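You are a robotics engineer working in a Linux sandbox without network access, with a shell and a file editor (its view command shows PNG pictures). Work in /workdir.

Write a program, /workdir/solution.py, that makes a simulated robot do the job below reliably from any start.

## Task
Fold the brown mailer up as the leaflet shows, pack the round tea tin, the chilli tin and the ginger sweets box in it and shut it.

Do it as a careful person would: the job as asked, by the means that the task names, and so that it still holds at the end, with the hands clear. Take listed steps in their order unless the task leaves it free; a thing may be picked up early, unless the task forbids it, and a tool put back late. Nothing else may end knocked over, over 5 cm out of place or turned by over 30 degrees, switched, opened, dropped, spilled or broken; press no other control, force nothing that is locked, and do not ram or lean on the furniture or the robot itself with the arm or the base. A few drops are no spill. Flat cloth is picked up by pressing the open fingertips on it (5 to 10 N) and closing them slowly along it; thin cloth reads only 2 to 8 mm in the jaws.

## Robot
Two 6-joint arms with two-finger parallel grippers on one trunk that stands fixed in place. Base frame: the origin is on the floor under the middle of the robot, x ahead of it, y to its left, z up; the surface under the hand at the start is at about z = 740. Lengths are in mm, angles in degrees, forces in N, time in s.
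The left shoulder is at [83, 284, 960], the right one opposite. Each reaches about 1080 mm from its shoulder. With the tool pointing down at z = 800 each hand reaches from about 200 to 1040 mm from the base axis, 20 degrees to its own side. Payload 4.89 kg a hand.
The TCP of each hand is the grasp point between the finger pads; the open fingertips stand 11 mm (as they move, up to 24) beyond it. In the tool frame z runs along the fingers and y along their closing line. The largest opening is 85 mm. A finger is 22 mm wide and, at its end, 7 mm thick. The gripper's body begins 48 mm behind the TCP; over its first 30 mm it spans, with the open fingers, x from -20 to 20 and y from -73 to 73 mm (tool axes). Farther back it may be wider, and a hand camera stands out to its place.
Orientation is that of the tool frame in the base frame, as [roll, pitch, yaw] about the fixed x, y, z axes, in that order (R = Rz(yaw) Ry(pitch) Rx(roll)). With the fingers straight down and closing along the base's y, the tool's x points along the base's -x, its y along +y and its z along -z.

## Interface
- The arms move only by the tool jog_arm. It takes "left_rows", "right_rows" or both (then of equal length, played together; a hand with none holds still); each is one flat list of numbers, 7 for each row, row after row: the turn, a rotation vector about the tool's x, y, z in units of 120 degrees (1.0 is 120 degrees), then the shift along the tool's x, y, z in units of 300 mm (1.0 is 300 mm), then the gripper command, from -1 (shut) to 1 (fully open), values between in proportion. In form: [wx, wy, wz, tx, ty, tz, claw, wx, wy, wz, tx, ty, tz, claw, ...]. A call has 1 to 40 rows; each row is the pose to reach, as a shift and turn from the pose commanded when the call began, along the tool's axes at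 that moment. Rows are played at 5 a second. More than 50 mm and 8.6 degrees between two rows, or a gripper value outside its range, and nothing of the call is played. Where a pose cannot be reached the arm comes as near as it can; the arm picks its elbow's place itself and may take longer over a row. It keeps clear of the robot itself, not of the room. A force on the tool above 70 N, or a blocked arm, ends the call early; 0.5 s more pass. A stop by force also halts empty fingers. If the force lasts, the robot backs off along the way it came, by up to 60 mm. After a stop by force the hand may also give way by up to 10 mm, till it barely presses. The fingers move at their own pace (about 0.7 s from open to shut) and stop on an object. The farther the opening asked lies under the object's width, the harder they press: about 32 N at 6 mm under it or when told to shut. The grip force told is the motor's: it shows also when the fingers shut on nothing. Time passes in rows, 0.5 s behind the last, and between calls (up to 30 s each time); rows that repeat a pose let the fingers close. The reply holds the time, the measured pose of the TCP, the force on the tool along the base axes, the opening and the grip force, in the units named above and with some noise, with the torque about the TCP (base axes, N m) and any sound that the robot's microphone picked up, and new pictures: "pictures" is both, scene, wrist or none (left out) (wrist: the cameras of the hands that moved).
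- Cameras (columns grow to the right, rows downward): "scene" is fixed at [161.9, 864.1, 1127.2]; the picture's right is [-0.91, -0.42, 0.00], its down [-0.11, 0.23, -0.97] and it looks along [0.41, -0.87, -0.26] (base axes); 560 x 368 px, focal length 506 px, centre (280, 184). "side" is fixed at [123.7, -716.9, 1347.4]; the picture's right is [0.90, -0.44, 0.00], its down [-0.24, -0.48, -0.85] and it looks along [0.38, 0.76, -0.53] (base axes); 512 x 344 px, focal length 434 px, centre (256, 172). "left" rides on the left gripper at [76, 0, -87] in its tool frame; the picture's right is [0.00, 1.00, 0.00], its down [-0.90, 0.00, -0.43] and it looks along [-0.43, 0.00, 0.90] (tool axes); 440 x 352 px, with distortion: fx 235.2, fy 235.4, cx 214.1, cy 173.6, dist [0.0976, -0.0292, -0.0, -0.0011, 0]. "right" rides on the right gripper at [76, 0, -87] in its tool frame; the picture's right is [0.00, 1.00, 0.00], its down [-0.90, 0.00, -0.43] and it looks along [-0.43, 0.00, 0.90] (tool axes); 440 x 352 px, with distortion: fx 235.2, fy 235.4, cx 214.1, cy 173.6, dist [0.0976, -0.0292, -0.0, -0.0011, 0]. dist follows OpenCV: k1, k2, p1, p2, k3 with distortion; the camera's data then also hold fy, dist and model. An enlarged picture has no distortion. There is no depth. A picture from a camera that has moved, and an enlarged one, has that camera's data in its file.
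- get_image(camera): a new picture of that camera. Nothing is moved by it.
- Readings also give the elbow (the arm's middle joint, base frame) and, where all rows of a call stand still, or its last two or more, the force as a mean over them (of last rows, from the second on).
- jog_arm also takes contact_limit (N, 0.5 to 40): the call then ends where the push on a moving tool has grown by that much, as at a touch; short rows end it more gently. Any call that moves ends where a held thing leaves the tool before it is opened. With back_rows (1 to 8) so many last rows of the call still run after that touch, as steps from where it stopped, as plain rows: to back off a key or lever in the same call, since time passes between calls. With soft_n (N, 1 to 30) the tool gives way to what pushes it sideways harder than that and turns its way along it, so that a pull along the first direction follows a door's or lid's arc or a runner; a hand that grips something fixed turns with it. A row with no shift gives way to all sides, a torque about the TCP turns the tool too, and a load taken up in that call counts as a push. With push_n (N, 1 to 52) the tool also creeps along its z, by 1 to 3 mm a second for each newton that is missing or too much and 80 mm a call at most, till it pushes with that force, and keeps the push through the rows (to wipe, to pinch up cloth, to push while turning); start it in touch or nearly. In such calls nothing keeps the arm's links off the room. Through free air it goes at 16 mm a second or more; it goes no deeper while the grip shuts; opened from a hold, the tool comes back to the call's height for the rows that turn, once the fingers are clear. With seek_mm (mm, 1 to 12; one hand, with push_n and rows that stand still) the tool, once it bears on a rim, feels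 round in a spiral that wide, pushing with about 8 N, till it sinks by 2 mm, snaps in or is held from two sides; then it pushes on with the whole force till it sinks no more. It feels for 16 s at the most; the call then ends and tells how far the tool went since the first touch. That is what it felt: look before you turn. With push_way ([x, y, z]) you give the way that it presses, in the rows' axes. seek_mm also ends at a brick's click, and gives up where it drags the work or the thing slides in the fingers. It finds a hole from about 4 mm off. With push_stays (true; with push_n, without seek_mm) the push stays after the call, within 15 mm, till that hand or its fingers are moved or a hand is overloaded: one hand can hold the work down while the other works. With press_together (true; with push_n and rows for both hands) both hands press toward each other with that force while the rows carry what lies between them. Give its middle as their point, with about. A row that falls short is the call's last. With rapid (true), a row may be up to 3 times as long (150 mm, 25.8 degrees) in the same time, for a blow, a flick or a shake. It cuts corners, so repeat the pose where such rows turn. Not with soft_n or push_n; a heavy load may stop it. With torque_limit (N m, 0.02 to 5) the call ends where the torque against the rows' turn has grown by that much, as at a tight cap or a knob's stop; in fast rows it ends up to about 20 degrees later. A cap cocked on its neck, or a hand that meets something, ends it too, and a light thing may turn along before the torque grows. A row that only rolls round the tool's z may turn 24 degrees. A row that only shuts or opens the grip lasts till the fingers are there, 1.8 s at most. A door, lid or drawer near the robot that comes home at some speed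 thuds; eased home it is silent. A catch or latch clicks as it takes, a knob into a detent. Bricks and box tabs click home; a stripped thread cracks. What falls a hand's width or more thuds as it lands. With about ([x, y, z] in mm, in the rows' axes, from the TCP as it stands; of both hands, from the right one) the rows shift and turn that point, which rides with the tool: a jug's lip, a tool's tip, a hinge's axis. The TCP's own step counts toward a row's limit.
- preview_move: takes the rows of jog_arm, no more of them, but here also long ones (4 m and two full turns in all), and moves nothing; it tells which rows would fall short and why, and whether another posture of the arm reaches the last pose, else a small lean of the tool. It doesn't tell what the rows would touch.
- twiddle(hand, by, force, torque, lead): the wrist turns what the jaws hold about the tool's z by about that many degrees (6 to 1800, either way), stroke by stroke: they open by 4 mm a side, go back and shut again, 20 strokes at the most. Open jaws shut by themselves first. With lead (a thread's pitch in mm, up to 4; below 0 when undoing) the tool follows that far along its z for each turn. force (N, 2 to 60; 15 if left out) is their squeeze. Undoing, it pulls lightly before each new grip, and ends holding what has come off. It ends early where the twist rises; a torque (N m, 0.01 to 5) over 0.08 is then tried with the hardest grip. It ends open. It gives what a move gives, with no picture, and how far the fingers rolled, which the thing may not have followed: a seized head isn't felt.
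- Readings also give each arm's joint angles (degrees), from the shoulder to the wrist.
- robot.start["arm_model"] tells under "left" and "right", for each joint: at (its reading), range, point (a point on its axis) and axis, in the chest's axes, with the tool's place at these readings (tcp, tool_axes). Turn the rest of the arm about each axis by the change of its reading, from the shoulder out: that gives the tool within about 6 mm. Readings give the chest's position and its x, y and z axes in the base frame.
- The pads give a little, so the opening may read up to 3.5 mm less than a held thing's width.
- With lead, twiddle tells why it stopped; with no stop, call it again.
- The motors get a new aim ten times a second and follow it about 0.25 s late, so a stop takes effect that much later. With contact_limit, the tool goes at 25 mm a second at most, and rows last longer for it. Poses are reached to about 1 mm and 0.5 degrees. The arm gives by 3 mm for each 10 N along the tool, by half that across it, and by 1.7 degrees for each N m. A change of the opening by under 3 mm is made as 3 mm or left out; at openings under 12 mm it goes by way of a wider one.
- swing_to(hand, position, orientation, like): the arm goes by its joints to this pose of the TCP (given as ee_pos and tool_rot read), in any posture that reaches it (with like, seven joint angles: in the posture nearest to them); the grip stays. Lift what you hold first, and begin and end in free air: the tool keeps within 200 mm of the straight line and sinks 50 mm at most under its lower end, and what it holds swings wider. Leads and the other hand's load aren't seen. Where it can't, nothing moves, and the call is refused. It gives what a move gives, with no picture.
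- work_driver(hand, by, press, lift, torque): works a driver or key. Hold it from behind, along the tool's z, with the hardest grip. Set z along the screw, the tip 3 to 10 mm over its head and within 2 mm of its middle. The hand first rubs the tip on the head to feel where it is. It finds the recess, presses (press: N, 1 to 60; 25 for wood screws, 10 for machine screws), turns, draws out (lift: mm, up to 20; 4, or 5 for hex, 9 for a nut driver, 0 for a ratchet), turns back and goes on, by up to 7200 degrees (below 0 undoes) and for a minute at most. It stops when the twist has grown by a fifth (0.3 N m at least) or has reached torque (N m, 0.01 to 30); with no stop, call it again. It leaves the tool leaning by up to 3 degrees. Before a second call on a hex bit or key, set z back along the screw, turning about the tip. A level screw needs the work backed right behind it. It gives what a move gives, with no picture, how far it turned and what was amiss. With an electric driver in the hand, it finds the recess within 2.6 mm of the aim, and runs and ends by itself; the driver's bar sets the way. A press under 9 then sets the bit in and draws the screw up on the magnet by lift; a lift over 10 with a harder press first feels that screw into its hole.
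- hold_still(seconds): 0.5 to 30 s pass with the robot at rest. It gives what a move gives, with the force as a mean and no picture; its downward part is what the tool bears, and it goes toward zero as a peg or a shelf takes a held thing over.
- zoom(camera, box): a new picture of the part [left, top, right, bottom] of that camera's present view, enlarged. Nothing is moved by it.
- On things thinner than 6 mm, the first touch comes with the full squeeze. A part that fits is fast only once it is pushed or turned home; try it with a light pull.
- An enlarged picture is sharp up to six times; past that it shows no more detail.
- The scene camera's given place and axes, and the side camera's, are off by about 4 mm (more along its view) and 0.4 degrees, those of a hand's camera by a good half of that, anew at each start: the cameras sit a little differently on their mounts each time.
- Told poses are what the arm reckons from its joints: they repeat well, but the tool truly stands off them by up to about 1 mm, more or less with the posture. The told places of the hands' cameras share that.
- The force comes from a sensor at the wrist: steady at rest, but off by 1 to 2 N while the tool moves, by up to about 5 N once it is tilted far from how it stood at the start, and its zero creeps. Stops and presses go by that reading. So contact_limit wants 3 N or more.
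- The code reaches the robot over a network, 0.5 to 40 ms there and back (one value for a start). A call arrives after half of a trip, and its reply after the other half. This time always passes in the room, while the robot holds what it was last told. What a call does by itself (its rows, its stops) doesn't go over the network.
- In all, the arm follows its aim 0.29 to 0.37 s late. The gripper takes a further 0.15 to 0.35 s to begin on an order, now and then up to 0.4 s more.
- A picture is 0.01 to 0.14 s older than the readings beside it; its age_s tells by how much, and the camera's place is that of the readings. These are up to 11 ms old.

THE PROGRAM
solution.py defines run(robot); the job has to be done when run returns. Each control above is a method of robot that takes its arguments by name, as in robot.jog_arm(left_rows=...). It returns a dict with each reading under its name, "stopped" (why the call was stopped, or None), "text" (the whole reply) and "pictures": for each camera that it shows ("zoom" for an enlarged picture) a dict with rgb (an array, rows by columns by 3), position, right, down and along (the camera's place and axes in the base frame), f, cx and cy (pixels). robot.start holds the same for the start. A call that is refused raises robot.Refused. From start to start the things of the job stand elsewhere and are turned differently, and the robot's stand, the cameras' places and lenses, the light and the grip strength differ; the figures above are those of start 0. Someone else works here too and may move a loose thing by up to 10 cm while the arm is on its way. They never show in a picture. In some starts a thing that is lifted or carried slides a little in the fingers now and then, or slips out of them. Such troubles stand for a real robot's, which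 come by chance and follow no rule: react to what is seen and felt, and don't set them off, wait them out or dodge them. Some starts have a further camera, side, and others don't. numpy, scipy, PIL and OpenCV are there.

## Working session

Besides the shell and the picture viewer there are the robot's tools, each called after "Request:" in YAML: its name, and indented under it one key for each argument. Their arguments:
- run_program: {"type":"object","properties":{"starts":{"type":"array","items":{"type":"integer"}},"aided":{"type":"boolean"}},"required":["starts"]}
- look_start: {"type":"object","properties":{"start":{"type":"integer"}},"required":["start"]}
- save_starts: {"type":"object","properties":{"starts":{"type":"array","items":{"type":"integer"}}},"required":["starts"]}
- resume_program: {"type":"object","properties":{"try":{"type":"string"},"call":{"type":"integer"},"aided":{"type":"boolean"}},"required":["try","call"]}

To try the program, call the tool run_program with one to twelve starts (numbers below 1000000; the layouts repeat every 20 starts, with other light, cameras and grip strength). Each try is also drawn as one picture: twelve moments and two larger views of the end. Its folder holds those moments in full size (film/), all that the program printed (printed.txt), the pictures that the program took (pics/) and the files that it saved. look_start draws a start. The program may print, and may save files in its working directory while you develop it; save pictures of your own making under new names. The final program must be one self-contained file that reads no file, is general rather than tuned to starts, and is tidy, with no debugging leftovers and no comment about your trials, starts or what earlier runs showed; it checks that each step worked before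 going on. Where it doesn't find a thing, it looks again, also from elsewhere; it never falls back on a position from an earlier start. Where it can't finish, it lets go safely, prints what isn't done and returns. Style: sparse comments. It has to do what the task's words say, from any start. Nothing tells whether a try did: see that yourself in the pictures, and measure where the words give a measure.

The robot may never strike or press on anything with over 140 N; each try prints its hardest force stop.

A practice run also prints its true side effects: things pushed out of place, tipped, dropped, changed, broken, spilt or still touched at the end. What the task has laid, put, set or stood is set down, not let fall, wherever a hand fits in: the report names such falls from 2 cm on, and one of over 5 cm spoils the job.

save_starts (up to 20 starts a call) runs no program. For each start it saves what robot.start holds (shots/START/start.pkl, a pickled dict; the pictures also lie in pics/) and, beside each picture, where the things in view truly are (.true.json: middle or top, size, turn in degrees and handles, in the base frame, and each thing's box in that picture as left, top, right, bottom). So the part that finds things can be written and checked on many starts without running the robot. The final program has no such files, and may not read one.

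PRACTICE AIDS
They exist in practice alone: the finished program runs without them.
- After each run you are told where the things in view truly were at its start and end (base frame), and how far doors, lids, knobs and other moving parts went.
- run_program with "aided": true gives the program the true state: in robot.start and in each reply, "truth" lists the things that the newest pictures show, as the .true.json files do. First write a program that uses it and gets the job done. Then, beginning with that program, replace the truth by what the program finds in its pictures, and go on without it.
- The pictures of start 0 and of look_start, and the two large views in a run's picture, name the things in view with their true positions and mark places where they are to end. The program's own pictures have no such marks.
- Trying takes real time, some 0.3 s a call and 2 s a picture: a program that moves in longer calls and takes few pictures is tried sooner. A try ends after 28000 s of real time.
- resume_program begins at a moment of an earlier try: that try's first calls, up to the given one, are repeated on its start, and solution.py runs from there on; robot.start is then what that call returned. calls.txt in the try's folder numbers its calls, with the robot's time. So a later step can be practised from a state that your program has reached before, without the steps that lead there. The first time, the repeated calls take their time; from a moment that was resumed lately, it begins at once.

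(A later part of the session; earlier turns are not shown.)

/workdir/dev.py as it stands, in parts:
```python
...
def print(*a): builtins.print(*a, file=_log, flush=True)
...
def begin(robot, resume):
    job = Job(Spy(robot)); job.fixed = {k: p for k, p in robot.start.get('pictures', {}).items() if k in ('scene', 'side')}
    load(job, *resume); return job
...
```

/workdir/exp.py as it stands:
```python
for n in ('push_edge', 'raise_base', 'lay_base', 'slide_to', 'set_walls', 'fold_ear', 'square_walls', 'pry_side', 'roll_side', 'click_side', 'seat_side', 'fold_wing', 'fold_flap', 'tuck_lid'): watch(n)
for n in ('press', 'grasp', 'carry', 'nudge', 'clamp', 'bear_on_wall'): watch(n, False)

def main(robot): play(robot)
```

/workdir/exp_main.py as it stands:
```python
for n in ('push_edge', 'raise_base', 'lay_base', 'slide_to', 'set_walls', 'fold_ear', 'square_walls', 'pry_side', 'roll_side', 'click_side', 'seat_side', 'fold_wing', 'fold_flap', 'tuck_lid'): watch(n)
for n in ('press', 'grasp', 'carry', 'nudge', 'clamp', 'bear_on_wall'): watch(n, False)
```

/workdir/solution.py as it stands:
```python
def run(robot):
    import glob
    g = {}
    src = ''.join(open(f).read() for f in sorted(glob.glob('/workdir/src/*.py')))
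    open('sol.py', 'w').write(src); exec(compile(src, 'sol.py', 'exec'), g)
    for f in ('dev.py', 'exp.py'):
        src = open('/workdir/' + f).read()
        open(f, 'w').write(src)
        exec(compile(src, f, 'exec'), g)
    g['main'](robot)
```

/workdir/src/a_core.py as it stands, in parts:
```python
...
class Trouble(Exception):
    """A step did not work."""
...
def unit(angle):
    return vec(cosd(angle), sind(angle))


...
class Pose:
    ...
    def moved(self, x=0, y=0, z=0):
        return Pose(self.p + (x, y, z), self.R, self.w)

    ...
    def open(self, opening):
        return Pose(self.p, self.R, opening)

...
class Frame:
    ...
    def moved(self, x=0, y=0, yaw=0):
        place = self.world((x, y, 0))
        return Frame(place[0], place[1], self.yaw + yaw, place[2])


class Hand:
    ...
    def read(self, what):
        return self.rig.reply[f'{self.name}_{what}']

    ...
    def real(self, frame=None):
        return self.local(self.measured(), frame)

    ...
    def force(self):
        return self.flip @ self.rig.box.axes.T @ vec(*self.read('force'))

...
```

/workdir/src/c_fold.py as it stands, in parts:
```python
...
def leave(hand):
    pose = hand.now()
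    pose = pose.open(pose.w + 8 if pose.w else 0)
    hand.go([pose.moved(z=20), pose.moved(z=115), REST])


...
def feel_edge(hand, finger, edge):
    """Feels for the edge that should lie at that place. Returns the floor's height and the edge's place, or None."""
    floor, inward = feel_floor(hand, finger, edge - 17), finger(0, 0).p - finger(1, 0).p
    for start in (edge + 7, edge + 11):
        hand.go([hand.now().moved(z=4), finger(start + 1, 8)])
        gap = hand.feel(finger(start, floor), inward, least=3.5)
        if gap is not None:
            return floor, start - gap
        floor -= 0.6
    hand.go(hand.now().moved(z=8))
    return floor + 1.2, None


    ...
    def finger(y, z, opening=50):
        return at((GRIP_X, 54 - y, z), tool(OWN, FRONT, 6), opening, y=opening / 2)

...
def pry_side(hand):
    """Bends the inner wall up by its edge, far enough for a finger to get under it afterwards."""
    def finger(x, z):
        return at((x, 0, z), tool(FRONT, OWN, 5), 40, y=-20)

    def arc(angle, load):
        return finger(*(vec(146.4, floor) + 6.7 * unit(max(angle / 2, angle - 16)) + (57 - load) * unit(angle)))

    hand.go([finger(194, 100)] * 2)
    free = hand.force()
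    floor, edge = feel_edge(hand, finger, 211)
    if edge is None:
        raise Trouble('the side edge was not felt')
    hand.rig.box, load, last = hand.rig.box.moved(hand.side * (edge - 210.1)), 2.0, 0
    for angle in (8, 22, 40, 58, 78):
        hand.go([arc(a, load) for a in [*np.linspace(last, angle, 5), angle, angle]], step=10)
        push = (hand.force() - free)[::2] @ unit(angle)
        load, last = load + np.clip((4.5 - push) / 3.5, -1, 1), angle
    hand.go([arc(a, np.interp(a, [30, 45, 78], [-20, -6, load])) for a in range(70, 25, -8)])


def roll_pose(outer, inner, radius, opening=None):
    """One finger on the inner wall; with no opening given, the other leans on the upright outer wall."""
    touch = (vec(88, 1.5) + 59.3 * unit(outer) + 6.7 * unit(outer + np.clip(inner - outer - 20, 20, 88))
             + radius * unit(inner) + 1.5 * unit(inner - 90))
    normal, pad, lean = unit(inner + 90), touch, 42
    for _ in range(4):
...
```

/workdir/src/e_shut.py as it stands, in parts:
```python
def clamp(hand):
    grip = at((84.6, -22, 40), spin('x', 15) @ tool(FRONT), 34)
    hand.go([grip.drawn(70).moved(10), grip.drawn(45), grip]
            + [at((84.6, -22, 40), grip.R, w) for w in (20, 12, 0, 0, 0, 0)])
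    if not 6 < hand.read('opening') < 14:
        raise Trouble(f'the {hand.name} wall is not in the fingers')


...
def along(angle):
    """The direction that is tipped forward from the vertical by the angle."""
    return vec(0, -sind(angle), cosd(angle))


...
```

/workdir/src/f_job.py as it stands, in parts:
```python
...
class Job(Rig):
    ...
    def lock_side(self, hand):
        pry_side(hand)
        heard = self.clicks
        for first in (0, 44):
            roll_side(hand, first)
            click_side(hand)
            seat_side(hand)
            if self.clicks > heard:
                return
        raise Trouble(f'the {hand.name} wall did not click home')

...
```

View /workdir/v/m.png

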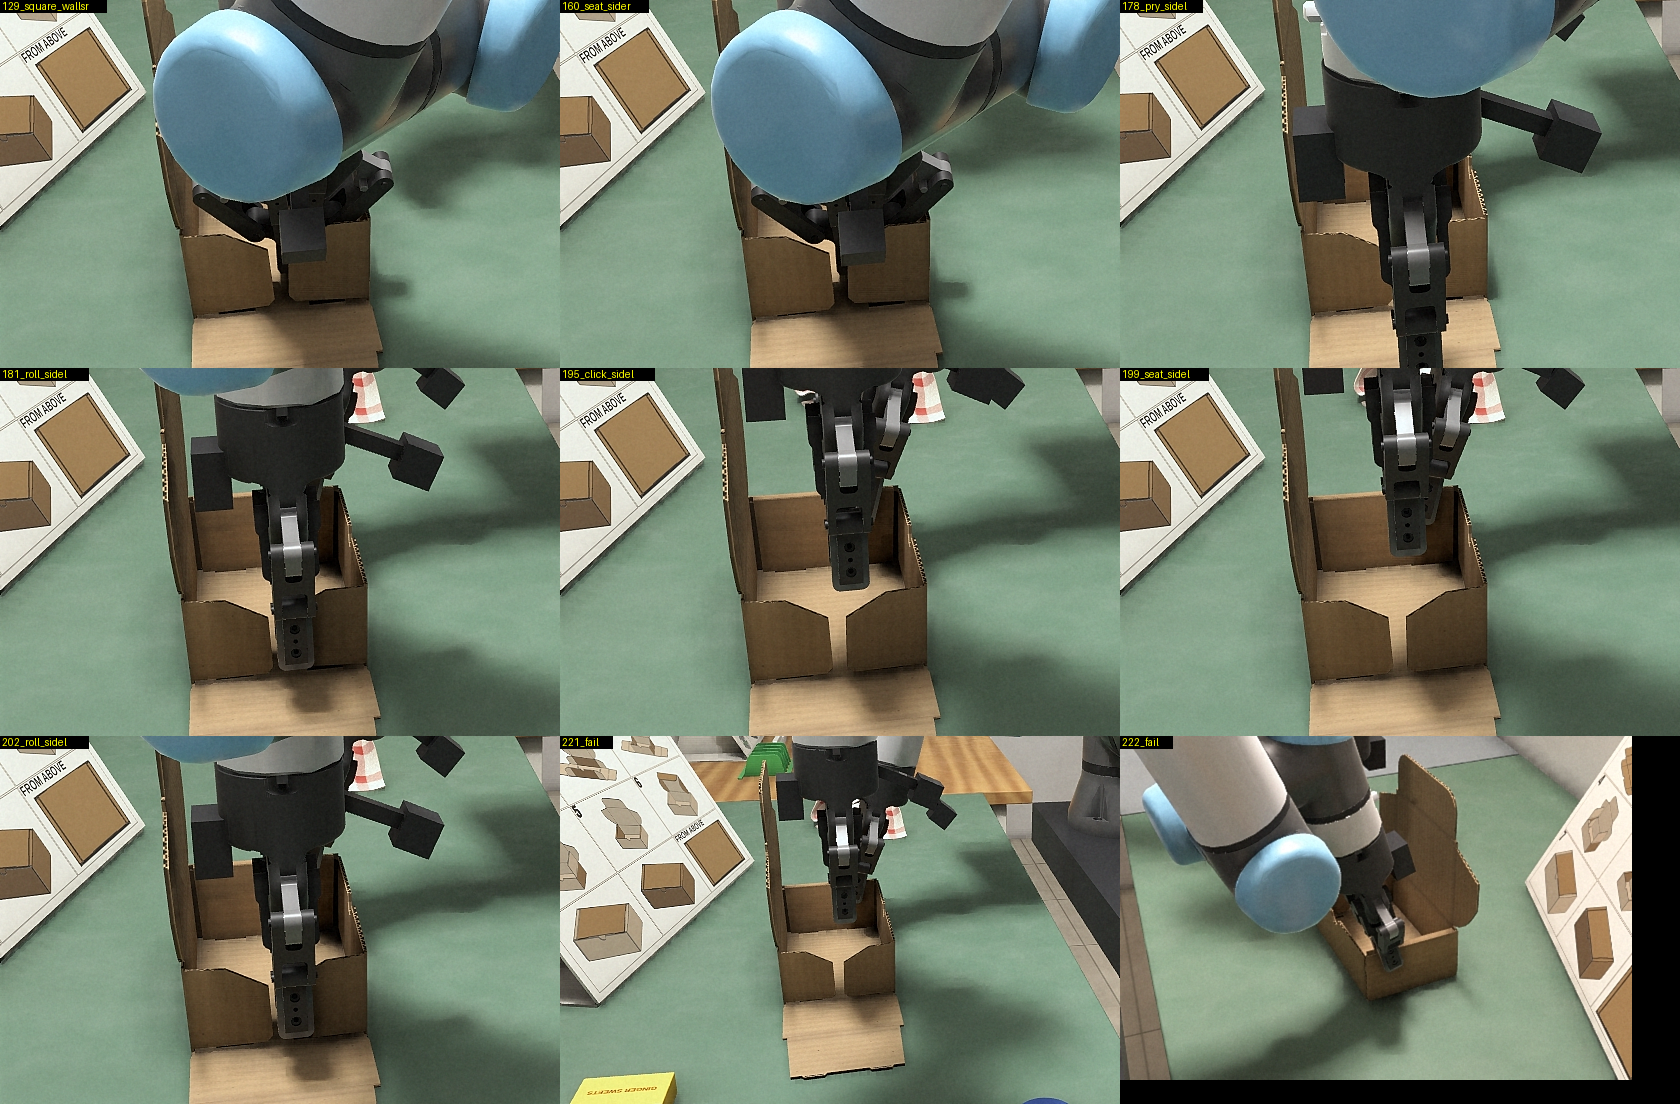

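```bash
cd /workdir; cat exp_main.py > exp.py; cat >> exp.py <<'E'
_go = Hand.go
def main(robot):
    job = begin(robot, ('074_start119', 'roll_sides'))
    job.lock_side(job.right); clamp(job.right); leave(job.left)
    def go(s, *a, **k):
        r = _go(s, *a, **k); print('      aim', s.now().tip(), 'real', s.real().tip(), 'F', s.force()); return r
    Hand.go = go
    pry_side(job.left)
E
grep -n "" runs/074_start119/calls.txt | sed -n '150,156p'; ls runs/074_start119 | head -30
```

```text
150:150 453.9 s jog_arm
151:151 453.9 s zoom
152:152 461.7 s jog_arm
153:153 463.2 s jog_arm
154:154 465.3 s jog_arm
155:155 467.4 s jog_arm
156:156 467.5 s zoom
calls.txt
dev.py
exp.py
film
film.png
log.txt
mark_clear_way.pkl
mark_fold_ears.pkl
mark_roll_sides.pkl
mark_stand_walls.pkl
mark_survey.pkl
pics
printed.txt
s
sol.py
solution.py
```

Request:
resume_program:
  try: "074_start119"
  call: 129
  aided: true

```text
start 119: the program ran to its end; ended at 509 s after 54 calls; force stops 0; side effects: parcel right side is still touched; parcel right inner is still touched; picture: runs/075_start119/film.png
truly, at the start (base frame, mm): brown mailer middle [339.0, -267.0, 741.0], turned -75.0 degrees; round tea tin middle [296.0, 37.0, 751.0], turned 139.0 degrees; brown mailer inside top [343.0, -266.0, 743.0], turned -75.0 degrees; chilli tin middle [455.0, 96.0, 752.0], turned 44.0 degrees; ginger sweets box middle [542.0, 67.0, 750.0], turned -52.0 degrees; mailer leaflet middle [736.0, -298.0, 873.0], turned -103.0 degrees; tea towel middle [444.0, -679.0, 760.0], its own corners [[447.0, -674.0, 741.0], [365.0, -577.0, 744.0], [507.0, -637.0, 741.0], [431.0, -838.0, 741.0]], 27% lying open; brown mailer right lid wing middle [525.0, -317.0, 741.0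], turned to 0.0 degrees (shut 90.0, open 0.0); brown mailer right inner wall middle [388.0, -443.0, 741.0], turned to 0.0 degrees (shut 90.0, open 0.0); brown mailer right back ear middle [447.0, -349.0, 741.0], turned to 0.0 degrees (shut 90.0, open 0.0); brown mailer right wall top middle [379.0, -412.0, 741.0], turned to 0.0 degrees (shut 90.0, open 0.0); brown mailer left lid wing middle [473.0, -127.0, 741.0], turned to 0.0 degrees (shut 90.0, open 0.0); brown mailer right outer wall middle [371.0, -380.0, 741.0], turned to -0.0 degrees (shut 90.0, open 0.0); brown mailer left back ear middle [389.0, -140.0, 741.0], turned to 0.0 degrees (shut 90.0, open 0.0); brown mailer lid middle [499.0, -223.0, 741.0], turned to -0.0 degrees (shut 90.0, open 0.0); brown mailer tuck flap middle [574.0, -202.0, 741.0], turned to -0.0 degrees (shut 90.0, open 0.0)
truly, at the end (base frame, mm): brown mailer middle [464.0, -140.0, 742.0], turned -85.0 degrees; round tea tin middle [298.0, 179.0, 751.0], turned 139.0 degrees; brown mailer inside top [468.0, -140.0, 743.0], turned -85.0 degrees; chilli tin middle [459.0, 180.0, 752.0], turned 44.0 degrees; ginger sweets box middle [620.0, 100.0, 750.0], turned 0.0 degrees; brown mailer right wall top middle [471.0, -224.0, 801.0], turned to 89.3 degrees (shut 90.0, open 0.0); brown mailer right front ear middle [439.0, -227.0, 770.0], turned to 89.5 degrees (shut 90.0, open 0.0); brown mailer right inner wall middle [470.0, -222.0, 772.0], turned to 91.2 degrees (shut 90.0, open 0.0); brown mailer right outer wall middle [471.0, -228.0, 771.0], turned to 90.0 degrees (shut 90.0, open 0.0); brown mailer left inner wall middle [450.0, 38.0, 758.0], turned to 27.9 degrees (shut 90.0, open 0.0); brown mailer right back ear middle [502.0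, -222.0, 770.0], turned to 89.5 degrees (shut 90.0, open 0.0); brown mailer left wall top middle [452.0, 10.0, 742.0], turned to 5.5 degrees (shut 90.0, open 0.0); brown mailer front wall middle [409.0, -144.0, 771.0], turned to 88.1 degrees (shut 90.0, open 0.0); brown mailer right lid wing middle [529.0, -234.0, 853.0], turned to 0.0 degrees (shut 90.0, open 0.0); brown mailer left outer wall middle [454.0, -22.0, 742.0], turned to 0.0 degrees (shut 90.0, open 0.0); brown mailer left front ear middle [426.0, -59.0, 770.0], turned to 92.6 degrees (shut 90.0, open 0.0)
truly, parts that move: brown mailer right lid wing turns from 90 (shut) to 0 (open) degrees: 0 at the start, 0 to 0.1 on the way, 0 at the end; brown mailer right inner wall turns from 90 (shut) to 0 (open) degrees: 0 at the start, 0 to 109.7 on the way, 91.2 at the end; brown mailer right back ear turns from 90 (shut) to 0 (open) degrees: 0 at the start, -8.4 to 150.2 on the way, 89.5 at the end; brown mailer right wall top turns from 90 (shut) to 0 (open) degrees: 0 at the start, 0 to 98.5 on the way, 89.3 at the end; brown mailer left lid wing turns from 90 (shut) to 0 (open) degrees: 0 at the start, 0 to 0.8 on the way, 0.6 at the end; brown mailer right outer wall turns from 90 (shut) to 0 (open) degrees: -0 at the start, -0.1 to 90.4 on the way, 90 at the end; brown mailer left back ear turns from 90 (shut) to 0 (open) degrees: 0 at the start, -20.1 to 146.2 on the way, 87 at the end; brown mailer lid turns from 90 (shut) to 0 (open) degrees: -0 at the start, -0 to 1.7 on the way, -0 at the end
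```

```bash
cd /workdir; ./L 075 | cut -c1-200 | tail -32
```

```text
[150] roll_side r | r [74.8 -2.3 16.2] F[0.2 1.2 1.3] w30
   <151 roll_sider> Rinner 56, Router 90, Rtop 98
  [154] ['heard: click, click']
[155] click_side r | r [85.1 -3.0 74.6] F[-0.2 -0.3 0.1] w30
   <156 click_sider> Rfront ear 90, Rinner 96, Rtop 83
[159] seat_side r | r [85.5 -3.1 89.4] F[-0.0 -0.3 -0.6] w0
   <160 seat_sider> Rinner 90, Rtop 90
[161] clamp r | r [84.9 -20.6 39.8] F[-0.3 -0.6 3.8] w10
      aim [174.1 0.0 101.7] real [174.5 -0.4 100.6] F [-0.5 0.4 0.8]
      aim [174.1 0.0 13.7] real [174.2 -0.8 12.6] F [-0.1 0.2 0.8]
      aim [174.1 0.0 8.7] real [174.2 -1.1 7.1] F [-0.5 -0.0 1.2]
      aim [174.1 0.0 6.7] real [174.4 -1.1 5.2] F [-0.2 0.4 1.0]
      aim [174.1 0.0 4.7] real [174.0 -1.0 4.5] F [-0.2 0.3 3.9]
      aim [174.1 0.0 2.7] real [175.1 -0.9 4.1] F [0.3 -1.4 7.5]
   feel [0.0 0.0 -1.0] 4.3
      aim [199.1 0.0 9.7] real [199.6 -0.9 8.8] F [-0.8 0.0 0.3]
      aim [198.1 0.0 1.2] real [198.9 -1.1 1.9] F [1.0 -0.4 6.4]
      aim [196.1 0.0 1.2] real [198.0 -0.9 2.0] F [3.1 -0.6 7.3]
      aim [194.1 0.0 1.2] real [195.6 -0.4 1.8] F [3.3 0.2 7.2]
      aim [192.1 0.0 1.2] real [193.5 -0.6 1.9] F [3.1 0.9 6.0]
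      aim [190.1 0.0 1.2] real [191.6 -0.3 1.8] F [2.9 0.0 6.3]
      aim [188.1 0.0 1.2] real [189.7 -0.3 1.8] F [4.5 0.4 5.7]
      aim [186.1 0.0 1.2] real [188.3 -0.5 1.8] F [6.8 1.3 5.5]
   feel [-1.0 0.0 0.0] 9.8
      aim [187.6 0.0 9.3] real [189.9 -0.4 7.3] F [4.2 1.2 0.5]
      aim [184.1 0.0 23.1] real [186.9 -0.3 21.3] F [6.2 1.0 0.9]
      aim [175.2 0.0 39.6] real [177.7 -0.8 38.1] F [5.4 1.7 1.4]
      aim [161.0 0.0 52.9] real [163.0 -0.8 52.1] F [4.2 0.9 3.4]
      aim [141.2 0.0 61.6] real [142.1 -0.2 61.2] F [2.2 -0.0 3.1]
      aim [199.6 -0.0 41.4] real [200.4 -0.8 39.9] F [-0.4 0.5 0.7]
[182] pry_side l | l [200.4 -0.8 39.9] F[-0.4 0.5 0.7] w40
   <183 pry_sidel> box[-1.5 4.4 0.2 0.0], Linner 28, Ltop 6
```

```bash
cd /workdir; python3 - <<'E'
s = open('src/c_fold.py').read()
s = s.replace('''        hand.go([hand.now().moved(z=4), finger(start + 1, 8)])
        gap = hand.feel''', '''        hand.go([hand.now().moved(z=4)] + [finger(start + 1, 8)] * 3)
        free = hand.force()
        hand.go([finger(start, floor)] * 3, step=8)
        # Bearing harder on the table, the finger's drag would pass for the edge.
        floor += 0.3 * max(0, (hand.force() - free)[2] - 2)
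        gap = hand.feel''')
s = s.replace('''    """Bends the inner wall up by its edge, far enough for a finger to get under it afterwards."""''',
 '''    """Bends the inner wall up by its edge, so that a finger gets under it afterwards. Tells whether it came along."""''')
s = s.replace('''    if edge is None:
        raise Trouble('the side edge was not felt')
    hand.rig.box, load, last = hand.rig.box.moved(hand.side * (edge - 210.1)), 2.0, 0
    for angle in (8, 22, 40, 58, 78):
        hand.go([arc(a, load) for a in [*np.linspace(last, angle, 5), angle, angle]], step=10)
        push = (hand.force() - free)[::2] @ unit(angle)
        load, last = load + np.clip((4.5 - push) / 3.5, -1, 1), angle
    hand.go([arc(a, np.interp(a, [30, 45, 78], [-20, -6, load])) for a in range(70, 25, -8)])
''', '''    if edge is None:
        return False
    before, load, last, pushes = hand.rig.box, 2.0, 0, []
    hand.rig.box = before.moved(hand.side * (edge - 210.1))
    for angle in (8, 22, 40, 58, 78):
        hand.go([arc(a, load) for a in [*np.linspace(last, angle, 5), angle, angle]], step=10)
        pushes.append((hand.force() - free)[::2] @ unit(angle))
        load, last = load + np.clip((4.5 - pushes[-1]) / 3.5, -1, 1), angle
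    hand.go([arc(a, np.interp(a, [30, 45, 78], [-20, -6, load])) for a in range(70, 25, -8)])
    print('   pushes', np.array(pushes))
    if max(pushes[-2:]) < 1.8:
        hand.rig.box = before
        return False
    return True
''')
open('src/c_fold.py', 'w').write(s)
s = open('src/f_job.py').read()
s = s.replace('''        pry_side(hand)
        heard''', '''        if not any(pry_side(hand) for _ in range(3)):
            raise Trouble(f'the {hand.name} wall could not be lifted')
        heard''')
open('src/f_job.py', 'w').write(s)
E
cat exp_main.py > exp.py; echo "def main(robot): play(robot)" >> exp.py
```

```text
(no output)
```

Request:
run_program:
  starts: [101,102,103,107,118,119]
  aided: true

```text
start 101: the program ran to its end; ended at 796 s after 287 calls; force stops 0; side effects: none; picture: runs/076_start101/film.png
truly, at the start (base frame, mm): brown mailer middle [326.0, -143.0, 741.0], turned -95.0 degrees; round tea tin middle [383.0, 136.0, 751.0], turned 86.0 degrees; brown mailer inside top [330.0, -144.0, 743.0], turned -95.0 degrees; chilli tin middle [463.0, 154.0, 752.0], turned 150.0 degrees; ginger sweets box middle [562.0, 128.0, 750.0], turned -12.0 degrees; mailer leaflet middle [766.0, -160.0, 873.0], turned -94.0 degrees; brown mailer right lid wing middle [482.0, -257.0, 741.0], turned to 0.0 degrees (shut 90.0, open 0.0); brown mailer tuck flap middle [568.0, -167.0, 741.0], turned to -0.0 degrees (shut 90.0, open 0.0); brown mailer lid middle [491.0, -159.0, 741.0], turned to -0.0 degrees (shut 90.0, open 0.0); brown mailer right back ear middle [397.0, -259.0, 741.0], turned to 0.0 degrees (shut 90.0, open 0.0); brown mailer back wall middle [409.0, -151.0, 741.0], turned to -0.0 degrees (shut 90.0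, open 0.0); tea towel middle [444.0, -579.0, 760.0], its own corners [[447.0, -574.0, 741.0], [365.0, -477.0, 744.0], [507.0, -537.0, 741.0], [431.0, -738.0, 741.0]], 27% lying open; brown mailer left lid wing middle [501.0, -61.0, 741.0], turned to 0.0 degrees (shut 90.0, open 0.0); brown mailer right wall top middle [312.0, -294.0, 741.0], turned to 0.0 degrees (shut 90.0, open 0.0); brown mailer right inner wall middle [308.0, -326.0, 741.0], turned to 0.0 degrees (shut 90.0, open 0.0); brown mailer right outer wall middle [315.0, -261.0, 741.0], turned to -0.0 degrees (shut 90.0, open 0.0)
truly, at the end (base frame, mm): brown mailer middle [482.0, -139.0, 741.0], turned -90.0 degrees; round tea tin middle [503.0, -180.0, 754.0], turned 84.0 degrees; brown mailer inside top [486.0, -139.0, 743.0], turned -90.0 degrees; chilli tin middle [457.0, -181.0, 755.0], turned 145.0 degrees; ginger sweets box middle [482.0, -117.0, 753.0], turned 0.0 degrees; brown mailer left wall top middle [482.0, -54.0, 801.0], turned to 86.9 degrees (shut 90.0, open 0.0); brown mailer right wall top middle [482.0, -225.0, 801.0], turned to 87.2 degrees (shut 90.0, open 0.0); brown mailer left outer wall middle [482.0, -51.0, 771.0], turned to 89.5 degrees (shut 90.0, open 0.0); brown mailer right outer wall middle [482.0, -228.0, 771.0], turned to 89.5 degrees (shut 90.0, open 0.0); brown mailer left lid wing middle [482.0, -64.0, 778.0], turned to 95.4 degrees (shut 90.0, open 0.0); brown mailer right lid wing middle [482.0, -215.0, 778.0], turned to 94.1 degrees (shut 90.0, open 0.0); brown mailer left front ear middle [451.0, -54.0, 770.0], turned to 89.5 degrees (shut 90.0, open 0.0); brown mailer left inner wall middle [482.0, -58.0, 772.0], turned to 92.4 degrees (shut 90.0, open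 0.0); brown mailer right front ear middle [451.0, -224.0, 770.0], turned to 89.5 degrees (shut 90.0, open 0.0); brown mailer right inner wall middle [482.0, -221.0, 772.0], turned to 92.1 degrees (shut 90.0, open 0.0); brown mailer left back ear middle [512.0, -54.0, 769.0], turned to 89.5 degrees (shut 90.0, open 0.0)
truly, parts that move: brown mailer right lid wing turns from 90 (shut) to 0 (open) degrees: 0 at the start, 0 to 158.5 on the way, 94.1 at the end; brown mailer tuck flap turns from 90 (shut) to 0 (open) degrees: -0 at the start, -0 to 111.6 on the way, 90 at the end; brown mailer lid turns from 90 (shut) to 0 (open) degrees: -0 at the start, -1.6 to 89.6 on the way, 89.6 at the end; brown mailer right back ear turns from 90 (shut) to 0 (open) degrees: 0 at the start, -8.1 to 149.5 on the way, 89.6 at the end; brown mailer back wall turns from 90 (shut) to 0 (open) degrees: -0 at the start, -0.1 to 144.7 on the way, 91.1 at the end; brown mailer left lid wing turns from 90 (shut) to 0 (open) degrees: 0 at the start, 0 to 160.4 on the way, 95.4 at the end; brown mailer right wall top turns from 90 (shut) to 0 (open) degrees: 0 at the start, 0 to 98.6 on the way, 87.2 at the end; brown mailer right inner wall turns from 90 (shut) to 0 (open) degrees: 0 at the start, 0 to 108.9 on the way, 92.1 at the end

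start 102: the program ran to its end; ended at 737 s after 263 calls; force stops 0; side effects: none; picture: runs/076_start102/film.png
truly, at the start (base frame, mm): brown mailer middle [420.0, -97.0, 741.0], turned -105.0 degrees; round tea tin middle [421.0, 197.0, 751.0], turned -92.0 degrees; brown mailer inside top [424.0, -98.0, 743.0], turned -105.0 degrees; chilli tin middle [491.0, 265.0, 752.0], turned 1.0 degrees; ginger sweets box middle [639.0, 160.0, 750.0], turned -112.0 degrees; brown mailer lid middle [580.0, -139.0, 741.0], turned to -0.0 degrees (shut 90.0, open 0.0); brown mailer back wall middle [501.0, -118.0, 741.0], turned to -0.0 degrees (shut 90.0, open 0.0); brown mailer right lid wing middle [556.0, -235.0, 741.0], turned to 0.0 degrees (shut 90.0, open 0.0); brown mailer right back ear middle [472.0, -223.0, 741.0], turned to 0.0 degrees (shut 90.0, open 0.0); brown mailer tuck flap middle [656.0, -159.0, 741.0], turned to -0.0 degrees (shut 90.0, open 0.0); brown mailer right outer wall middle [390.0, -212.0, 741.0], turned to -0.0 degrees (shut 90.0, open 0.0); brown mailer left lid wing middle [605.0, -44.0, 741.0], turned to 0.0 degrees (shut 90.0, open 0.0); brown mailer left back ear middle [527.0, -13.0, 741.0], turned to 0.0 degrees (shut 90.0, open 0.0); brown mailer right wall top middle [382.0, -243.0, 741.0], turned to 0.0 degrees (shut 90.0, open 0.0); brown mailer right inner wall middle [374.0, -275.0, 741.0], turned to 0.0 degrees (shut 90.0, open 0.0); brown mailer left outer wall middle [449.0, 17.0, 741.0], turned to -0.0 degrees (shut 90.0, open 0.0)
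truly, at the end (base frame, mm): brown mailer middle [482.0, -139.0, 741.0], turned -90.0 degrees; round tea tin middle [502.0, -180.0, 754.0], turned -95.0 degrees; brown mailer inside top [486.0, -139.0, 743.0], turned -90.0 degrees; chilli tin middle [456.0, -181.0, 755.0], turned -2.0 degrees; ginger sweets box middle [481.0, -116.0, 753.0], turned 180.0 degrees; brown mailer left wall top middle [482.0, -54.0, 801.0], turned to 84.0 degrees (shut 90.0, open 0.0); brown mailer right wall top middle [481.0, -225.0, 801.0], turned to 88.7 degrees (shut 90.0, open 0.0); brown mailer left outer wall middle [482.0, -51.0, 771.0], turned to 89.6 degrees (shut 90.0, open 0.0); brown mailer right outer wall middle [481.0, -228.0, 771.0], turned to 89.5 degrees (shut 90.0, open 0.0); brown mailer left front ear middle [451.0, -54.0, 770.0], turned to 89.5 degrees (shut 90.0, open 0.0); brown mailer left inner wall middle [482.0, -58.0, 772.0], turned to 95.3 degrees (shut 90.0, open 0.0); brown mailer left lid wing middle [482.0, -64.0, 778.0], turned to 95.2 degrees (shut 90.0, open 0.0); brown mailer right front ear middle [451.0, -224.0, 770.0], turned to 89.5 degrees (shut 90.0, open 0.0); brown mailer right lid wing middle [482.0, -215.0, 778.0], turned to 94.1 degrees (shut 90.0, open 0.0); brown mailer right inner wall middle [481.0, -221.0, 772.0], turned to 90.6 degrees (shut 90.0, open 0.0); brown mailer left back ear middle [512.0, -54.0, 769.0], turned to 89.5 degrees (shut 90.0, open 0.0)
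truly, parts that move: brown mailer lid turns from 90 (shut) to 0 (open) degrees: -0 at the start, -1.5 to 90.5 on the way, 90.5 at the end; brown mailer back wall turns from 90 (shut) to 0 (open) degrees: -0 at the start, -0.1 to 144.7 on the way, 91 at the end; brown mailer right lid wing turns from 90 (shut) to 0 (open) degrees: 0 at the start, 0 to 159.1 on the way, 94.1 at the end; brown mailer right back ear turns from 90 (shut) to 0 (open) degrees: 0 at the start, -8.2 to 147.8 on the way, 90 at the end; brown mailer tuck flap turns from 90 (shut) to 0 (open) degrees: -0 at the start, -0 to 109.6 on the way, 89.1 at the end; brown mailer right outer wall turns from 90 (shut) to 0 (open) degrees: -0 at the start, -0.1 to 90.4 on the way, 89.5 at the end; brown mailer left lid wing turns from 90 (shut) to 0 (open) degrees: 0 at the start, 0 to 161.2 on the way, 95.2 at the end; brown mailer left back ear turns from 90 (shut) to 0 (open) degrees: 0 at the start, -19.5 to 148.2 on the way, 89.5 at the end

start 103: the program ran to its end; ended at 755 s after 266 calls; force stops 0; side effects: none; picture: runs/076_start103/film.png
truly, at the start (base frame, mm): brown mailer middle [439.0, -174.0, 741.0], turned -116.0 degrees; round tea tin middle [442.0, 84.0, 751.0], turned -79.0 degrees; brown mailer inside top [443.0, -176.0, 743.0], turned -116.0 degrees; chilli tin middle [564.0, 177.0, 752.0], turned -100.0 degrees; ginger sweets box middle [602.0, 87.0, 750.0], turned 100.0 degrees; brown mailer tuck flap middle [659.0, -280.0, 741.0], turned to -0.0 degrees (shut 90.0, open 0.0); brown mailer lid middle [588.0, -246.0, 741.0], turned to -0.0 degrees (shut 90.0, open 0.0); mailer leaflet middle [856.0, -240.0, 873.0], turned -96.0 degrees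; brown mailer right lid wing middle [546.0, -335.0, 741.0], turned to 0.0 degrees (shut 90.0, open 0.0); brown mailer left lid wing middle [632.0, -157.0, 741.0], turned to 0.0 degrees (shut 90.0, open 0.0); brown mailer back wall middle [515.0, -210.0, 741.0], turned to -0.0 degrees (shut 90.0, open 0.0); brown mailer right back ear middle [466.0, -308.0, 741.0], turned to 0.0 degrees (shut 90.0, open 0.0); brown mailer left back ear middle [560.0, -112.0, 741.0], turned to 0.0 degrees (shut 90.0, open 0.0); brown mailer right outer wall middle [388.0, -281.0, 741.0], turned to -0.0 degrees (shut 90.0, open 0.0); brown mailer right wall top middle [374.0, -310.0, 741.0], turned to 0.0 degrees (shut 90.0, open 0.0); feed hopper middle [610.0, 580.0, 762.0], turned 90.0 degrees
truly, at the end (base frame, mm): brown mailer middle [482.0, -140.0, 741.0], turned -90.0 degrees; round tea tin middle [503.0, -180.0, 754.0], turned -80.0 degrees; brown mailer inside top [486.0, -140.0, 743.0], turned -90.0 degrees; chilli tin middle [456.0, -181.0, 755.0], turned -99.0 degrees; ginger sweets box middle [480.0, -117.0, 753.0], turned -180.0 degrees; brown mailer right wall top middle [482.0, -225.0, 801.0], turned to 87.8 degrees (shut 90.0, open 0.0); brown mailer left wall top middle [482.0, -54.0, 801.0], turned to 87.8 degrees (shut 90.0, open 0.0); brown mailer right outer wall middle [482.0, -228.0, 771.0], turned to 89.5 degrees (shut 90.0, open 0.0); brown mailer left outer wall middle [482.0, -51.0, 771.0], turned to 89.5 degrees (shut 90.0, open 0.0); brown mailer right lid wing middle [482.0, -216.0, 778.0], turned to 92.1 degrees (shut 90.0, open 0.0); brown mailer right front ear middle [451.0, -225.0, 770.0], turned to 89.7 degrees (shut 90.0, open 0.0); brown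 mailer left lid wing middle [482.0, -64.0, 778.0], turned to 95.0 degrees (shut 90.0, open 0.0); brown mailer right inner wall middle [482.0, -221.0, 772.0], turned to 91.5 degrees (shut 90.0, open 0.0); brown mailer left front ear middle [451.0, -54.0, 770.0], turned to 89.5 degrees (shut 90.0, open 0.0); brown mailer left inner wall middle [482.0, -58.0, 772.0], turned to 91.5 degrees (shut 90.0, open 0.0); brown mailer right back ear middle [512.0, -225.0, 769.0], turned to 89.5 degrees (shut 90.0, open 0.0)
truly, parts that move: brown mailer tuck flap turns from 90 (shut) to 0 (open) degrees: -0 at the start, -0 to 111.9 on the way, 89.6 at the end; brown mailer lid turns from 90 (shut) to 0 (open) degrees: -0 at the start, -1.7 to 90 on the way, 90 at the end; brown mailer right lid wing turns from 90 (shut) to 0 (open) degrees: 0 at the start, 0 to 155.7 on the way, 92.1 at the end; brown mailer left lid wing turns from 90 (shut) to 0 (open) degrees: 0 at the start, 0 to 160.1 on the way, 95 at the end; brown mailer back wall turns from 90 (shut) to 0 (open) degrees: -0 at the start, -0.1 to 144.8 on the way, 90.9 at the end; brown mailer right back ear turns from 90 (shut) to 0 (open) degrees: 0 at the start, -8.2 to 147.5 on the way, 89.5 at the end; brown mailer left back ear turns from 90 (shut) to 0 (open) degrees: 0 at the start, -19.8 to 152 on the way, 89.5 at the end; brown mailer right outer wall turns from 90 (shut) to 0 (open) degrees: -0 at the start, -0.1 to 90.4 on the way, 89.5 at the end

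start 107: the program ran to its end; ended at 759 s after 269 calls; force stops 0; side effects: none; picture: runs/076_start107/film.png
truly, at the start (base frame, mm): brown mailer middle [452.0, -156.0, 741.0], turned -106.0 degrees; round tea tin middle [415.0, 90.0, 751.0], turned 94.0 degrees; brown mailer inside top [456.0, -157.0, 743.0], turned -106.0 degrees; chilli tin middle [509.0, 202.0, 752.0], turned -108.0 degrees; ginger sweets box middle [595.0, 95.0, 750.0], turned -68.0 degrees; brown mailer right lid wing middle [585.0, -296.0, 741.0], turned to 0.0 degrees (shut 90.0, open 0.0); brown mailer lid middle [611.0, -201.0, 741.0], turned to -0.0 degrees (shut 90.0, open 0.0); brown mailer tuck flap middle [686.0, -222.0, 741.0], turned to -0.0 degrees (shut 90.0, open 0.0); mailer leaflet middle [873.0, -189.0, 873.0], turned -88.0 degrees; brown mailer back wall middle [532.0, -179.0, 741.0], turned to -0.0 degrees (shut 90.0, open 0.0); brown mailer right back ear middle [501.0, -283.0, 741.0], turned to 0.0 degrees (shut 90.0, open 0.0); brown mailer left lid wing middle [638.0, -106.0, 741.0], turned to 0.0 degrees (shut 90.0, open 0.0); brown mailer left back ear middle [560.0, -74.0, 741.0], turned to 0.0 degrees (shut 90.0, open 0.0); brown mailer right outer wall middle [420.0, -270.0, 741.0], turned to -0.0 degrees (shut 90.0, open 0.0); brown mailer right wall top middle [411.0, -301.0, 741.0], turned to 0.0 degrees (shut 90.0, open 0.0); brown mailer right inner wall middle [402.0, -332.0, 741.0], turned to 0.0 degrees (shut 90.0, open 0.0)
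truly, at the end (base frame, mm): brown mailer middle [484.0, -139.0, 741.0], turned -90.0 degrees; round tea tin middle [505.0, -178.0, 754.0], turned 100.0 degrees; brown mailer inside top [488.0, -139.0, 743.0], turned -90.0 degrees; chilli tin middle [459.0, -180.0, 755.0], turned -113.0 degrees; ginger sweets box middle [484.0, -116.0, 753.0], turned 0.0 degrees; brown mailer left wall top middle [484.0, -53.0, 801.0], turned to 88.5 degrees (shut 90.0, open 0.0); brown mailer right wall top middle [484.0, -224.0, 801.0], turned to 89.9 degrees (shut 90.0, open 0.0); brown mailer left outer wall middle [484.0, -50.0, 771.0], turned to 89.5 degrees (shut 90.0, open 0.0); brown mailer right outer wall middle [484.0, -227.0, 771.0], turned to 89.5 degrees (shut 90.0, open 0.0); brown mailer left lid wing middle [485.0, -61.0, 777.0], turned to 89.1 degrees (shut 90.0, open 0.0); brown mailer left front ear middle [453.0, -53.0, 770.0], turned to 89.5 degrees (shut 90.0, open 0.0); brown mailer left inner wall middle [484.0, -57.0, 772.0], turned to 90.8 degrees (shut 90.0, open 0.0); brown mailer right lid wing middle [484.0, -215.0, 777.0], turned to 91.2 degrees (shut 90.0, open 0.0); brown mailer right front ear middle [453.0, -224.0, 770.0], turned to 89.6 degrees (shut 90.0, open 0.0); brown mailer right inner wall middle [484.0, -220.0, 772.0], turned to 89.4 degrees (shut 90.0, open 0.0); brown mailer left back ear middle [514.0, -54.0, 769.0], turned to 89.5 degrees (shut 90.0, open 0.0)
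truly, parts that move: brown mailer right lid wing turns from 90 (shut) to 0 (open) degrees: 0 at the start, 0 to 154.1 on the way, 91.2 at the end; brown mailer lid turns from 90 (shut) to 0 (open) degrees: -0 at the start, -3.2 to 90.8 on the way, 90.8 at the end; brown mailer tuck flap turns from 90 (shut) to 0 (open) degrees: -0 at the start, -1 to 109.1 on the way, 88.8 at the end; brown mailer back wall turns from 90 (shut) to 0 (open) degrees: -0 at the start, -0.1 to 145.1 on the way, 91.1 at the end; brown mailer right back ear turns from 90 (shut) to 0 (open) degrees: 0 at the start, -8.7 to 149.8 on the way, 89.9 at the end; brown mailer left lid wing turns from 90 (shut) to 0 (open) degrees: 0 at the start, 0 to 149.9 on the way, 89.1 at the end; brown mailer left back ear turns from 90 (shut) to 0 (open) degrees: 0 at the start, -20.5 to 152.2 on the way, 89.5 at the end; brown mailer right outer wall turns from 90 (shut) to 0 (open) degrees: -0 at the start, -0.1 to 90.4 on the way, 89.5 at the end

start 118: the program ran to its end; ended at 768 s after 280 calls; force stops 0; side effects: none; picture: runs/076_start118/film.png
truly, at the start (base frame, mm): brown mailer middle [460.0, -147.0, 741.0], turned -88.0 degrees; round tea tin middle [468.0, 153.0, 751.0], turned 128.0 degrees; brown mailer inside top [464.0, -147.0, 743.0], turned -88.0 degrees; chilli tin middle [572.0, 208.0, 752.0], turned 128.0 degrees; ginger sweets box middle [619.0, 106.0, 750.0], turned -68.0 degrees; brown mailer right lid wing middle [629.0, -239.0, 741.0], turned to 0.0 degrees (shut 90.0, open 0.0); brown mailer right back ear middle [546.0, -253.0, 741.0], turned to 0.0 degrees (shut 90.0, open 0.0); brown mailer right wall top middle [465.0, -298.0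, 741.0], turned to 0.0 degrees (shut 90.0, open 0.0); brown mailer right inner wall middle [467.0, -330.0, 741.0], turned to 0.0 degrees (shut 90.0, open 0.0); brown mailer right outer wall middle [464.0, -265.0, 741.0], turned to -0.0 degrees (shut 90.0, open 0.0); mailer leaflet middle [864.0, -226.0, 873.0], turned -85.0 degrees; brown mailer lid middle [625.0, -141.0, 741.0], turned to -0.0 degrees (shut 90.0, open 0.0); brown mailer back wall middle [543.0, -144.0, 741.0], turned to -0.0 degrees (shut 90.0, open 0.0); brown mailer tuck flap middle [703.0, -138.0, 741.0], turned to -0.0 degrees (shut 90.0, open 0.0); pulp cup middle [485.0, 610.0, 778.0], turned 90.0 degrees; feed hopper middle [610.0, 630.0, 762.0], turned 90.0 degrees
truly, at the end (base frame, mm): brown mailer middle [483.0, -140.0, 741.0], turned -90.0 degrees; round tea tin middle [506.0, -181.0, 754.0], turned 130.0 degrees; brown mailer inside top [487.0, -140.0, 743.0], turned -90.0 degrees; chilli tin middle [458.0, -181.0, 755.0], turned 132.0 degrees; ginger sweets box middle [483.0, -116.0, 753.0], turned 0.0 degrees; brown mailer right wall top middle [483.0, -225.0, 801.0], turned to 88.1 degrees (shut 90.0, open 0.0); brown mailer left wall top middle [483.0, -55.0, 801.0], turned to 86.8 degrees (shut 90.0, open 0.0); brown mailer right outer wall middle [483.0, -228.0, 771.0], turned to 89.5 degrees (shut 90.0, open 0.0); brown mailer left outer wall middle [483.0, -51.0, 771.0], turned to 89.5 degrees (shut 90.0, open 0.0); brown mailer right lid wing middle [483.0, -217.0, 778.0], turned to 91.0 degrees (shut 90.0, open 0.0); brown mailer right front ear middle [452.0, -225.0, 770.0], turned to 89.5 degrees (shut 90.0, open 0.0); brown mailer left lid wing middle [484.0, -64.0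, 778.0], turned to 93.1 degrees (shut 90.0, open 0.0); brown mailer left front ear middle [453.0, -55.0, 770.0], turned to 89.5 degrees (shut 90.0, open 0.0); brown mailer right inner wall middle [483.0, -221.0, 772.0], turned to 91.2 degrees (shut 90.0, open 0.0); brown mailer left inner wall middle [483.0, -58.0, 772.0], turned to 92.5 degrees (shut 90.0, open 0.0); brown mailer right back ear middle [513.0, -225.0, 769.0], turned to 89.5 degrees (shut 90.0, open 0.0)
truly, parts that move: brown mailer right lid wing turns from 90 (shut) to 0 (open) degrees: 0 at the start, 0 to 154.1 on the way, 91 at the end; brown mailer right back ear turns from 90 (shut) to 0 (open) degrees: 0 at the start, -8.2 to 147.6 on the way, 89.5 at the end; brown mailer right wall top turns from 90 (shut) to 0 (open) degrees: 0 at the start, 0 to 98.5 on the way, 88.1 at the end; brown mailer right inner wall turns from 90 (shut) to 0 (open) degrees: 0 at the start, 0 to 108.5 on the way, 91.2 at the end; brown mailer right outer wall turns from 90 (shut) to 0 (open) degrees: -0 at the start, -0.1 to 90.4 on the way, 89.5 at the end; brown mailer lid turns from 90 (shut) to 0 (open) degrees: -0 at the start, -2.5 to 90.1 on the way, 90.1 at the end; brown mailer back wall turns from 90 (shut) to 0 (open) degrees: -0 at the start, -0.1 to 144.8 on the way, 91.1 at the end; brown mailer tuck flap turns from 90 (shut) to 0 (open) degrees: -0 at the start, -0.6 to 111.6 on the way, 89.5 at the end

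start 119: the program ran to its end; ended at 796 s after 284 calls; force stops 0; side effects: none; picture: runs/076_start119/film.png
truly, at the start (base frame, mm): brown mailer middle [339.0, -267.0, 741.0], turned -75.0 degrees; round tea tin middle [296.0, 37.0, 751.0], turned 139.0 degrees; brown mailer inside top [343.0, -266.0, 743.0], turned -75.0 degrees; chilli tin middle [455.0, 96.0, 752.0], turned 44.0 degrees; ginger sweets box middle [542.0, 67.0, 750.0], turned -52.0 degrees; mailer leaflet middle [736.0, -298.0, 873.0], turned -103.0 degrees; tea towel middle [444.0, -679.0, 760.0], its own corners [[447.0, -674.0, 741.0], [365.0, -577.0, 744.0], [507.0, -637.0, 741.0], [431.0, -838.0, 741.0]], 27% lying open; brown mailer right lid wing middle [525.0, -317.0, 741.0], turned to 0.0 degrees (shut 90.0, open 0.0); brown mailer right inner wall middle [388.0, -443.0, 741.0], turned to 0.0 degrees (shut 90.0, open 0.0); brown mailer right back ear middle [447.0, -349.0, 741.0], turned to 0.0 degrees (shut 90.0, open 0.0); brown mailer right wall top middle [379.0, -412.0, 741.0], turned to 0.0 degrees (shut 90.0, open 0.0); brown mailer left lid wing middle [473.0, -127.0, 741.0], turned to 0.0 degrees (shut 90.0, open 0.0); brown mailer right outer wall middle [371.0, -380.0, 741.0], turned to -0.0 degrees (shut 90.0, open 0.0); brown mailer left back ear middle [389.0, -140.0, 741.0], turned to 0.0 degrees (shut 90.0, open 0.0); brown mailer lid middle [499.0, -223.0, 741.0], turned to -0.0 degrees (shut 90.0, open 0.0); brown mailer tuck flap middle [574.0, -202.0, 741.0], turned to -0.0 degrees (shut 90.0, open 0.0)
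truly, at the end (base frame, mm): brown mailer middle [472.0, -140.0, 741.0], turned -90.0 degrees; round tea tin middle [494.0, -179.0, 754.0], turned 136.0 degrees; brown mailer inside top [476.0, -140.0, 743.0], turned -90.0 degrees; chilli tin middle [446.0, -181.0, 755.0], turned 44.0 degrees; ginger sweets box middle [471.0, -117.0, 753.0], turned 0.0 degrees; brown mailer left wall top middle [472.0, -55.0, 801.0], turned to 87.0 degrees (shut 90.0, open 0.0); brown mailer right wall top middle [472.0, -225.0, 801.0], turned to 88.7 degrees (shut 90.0, open 0.0); brown mailer left outer wall middle [472.0, -51.0, 771.0], turned to 89.5 degrees (shut 90.0, open 0.0); brown mailer right outer wall middle [472.0, -228.0, 771.0], turned to 89.5 degrees (shut 90.0, open 0.0); brown mailer left lid wing middle [473.0, -64.0, 778.0], turned to 93.6 degrees (shut 90.0, open 0.0); brown mailer left front ear middle [442.0, -55.0, 770.0], turned to 89.5 degrees (shut 90.0, open 0.0); brown mailer left inner wall middle [472.0, -58.0, 772.0], turned to 92.3 degrees (shut 90.0, open 0.0); brown mailer right front ear middle [441.0, -225.0, 770.0], turned to 89.5 degrees (shut 90.0, open 0.0); brown mailer right lid wing middle [472.0, -215.0, 778.0], turned to 95.1 degrees (shut 90.0, open 0.0); brown mailer right inner wall middle [472.0, -221.0, 772.0], turned to 90.6 degrees (shut 90.0, open 0.0); brown mailer left back ear middle [502.0, -55.0, 769.0], turned to 89.5 degrees (shut 90.0, open 0.0)
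truly, parts that move: brown mailer right lid wing turns from 90 (shut) to 0 (open) degrees: 0 at the start, 0 to 159.5 on the way, 95.1 at the end; brown mailer right inner wall turns from 90 (shut) to 0 (open) degrees: 0 at the start, -0.1 to 108.8 on the way, 90.6 at the end; brown mailer right back ear turns from 90 (shut) to 0 (open) degrees: 0 at the start, -8.6 to 149.8 on the way, 89.9 at the end; brown mailer right wall top turns from 90 (shut) to 0 (open) degrees: 0 at the start, 0 to 98.7 on the way, 88.7 at the end; brown mailer left lid wing turns from 90 (shut) to 0 (open) degrees: 0 at the start, 0 to 157.9 on the way, 93.6 at the end; brown mailer right outer wall turns from 90 (shut) to 0 (open) degrees: -0 at the start, -0.1 to 90.4 on the way, 89.5 at the end; brown mailer left back ear turns from 90 (shut) to 0 (open) degrees: 0 at the start, -20.6 to 148.3 on the way, 89.5 at the end; brown mailer lid turns from 90 (shut) to 0 (open) degrees: -0 at the start, -1.5 to 90.3 on the way, 90.3 at the end
```

```bash
cd /workdir; ./S 6; grep -h pushes runs/076*/log.txt | tr '\n' ' '; cp solution.py stub.py
```

```text
== 076_start101: 118 lines, last step -- end n=287 t=796
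[34] grasp l -> False | l [283.4 31.3 93.1] F[-0.1 0.1 -1.4] w69
== 076_start102: 108 lines, last step -- end n=263 t=737
== 076_start103: 111 lines, last step -- end n=266 t=755
== 076_start107: 112 lines, last step -- end n=269 t=759
== 076_start118: 120 lines, last step -- end n=280 t=768
[210] carry l -> False | l [349.6 103.2 82.1] F[0.0 -0.2 -0.5] w33
== 076_start119: 119 lines, last step -- end n=284 t=796
   pushes [6.4 6.9 5.4 2.7 5.0]    pushes [5.0 5.8 4.8 4.6 4.5]    pushes [4.8 6.6 5.7 5.1 2.3]    pushes [4.6 6.0 4.8 4.5 4.7]    pushes [5.6 6.6 5.5 3.0 6.4]    pushes [4.4 5.8 4.7 4.3 0.1]    pushes [6.6 6.8 4.8 4.2 5.5]    pushes [5.7 4.3 4.8 4.5 5.9]    pushes [4.8 6.0 5.7 5.3 2.3]    pushes [5.7 5.7 4.7 4.1 4.6]    pushes [6.8 6.1 5.4 4.7 4.6]    pushes [4.0 5.1 4.8 4.6 5.7] 
```

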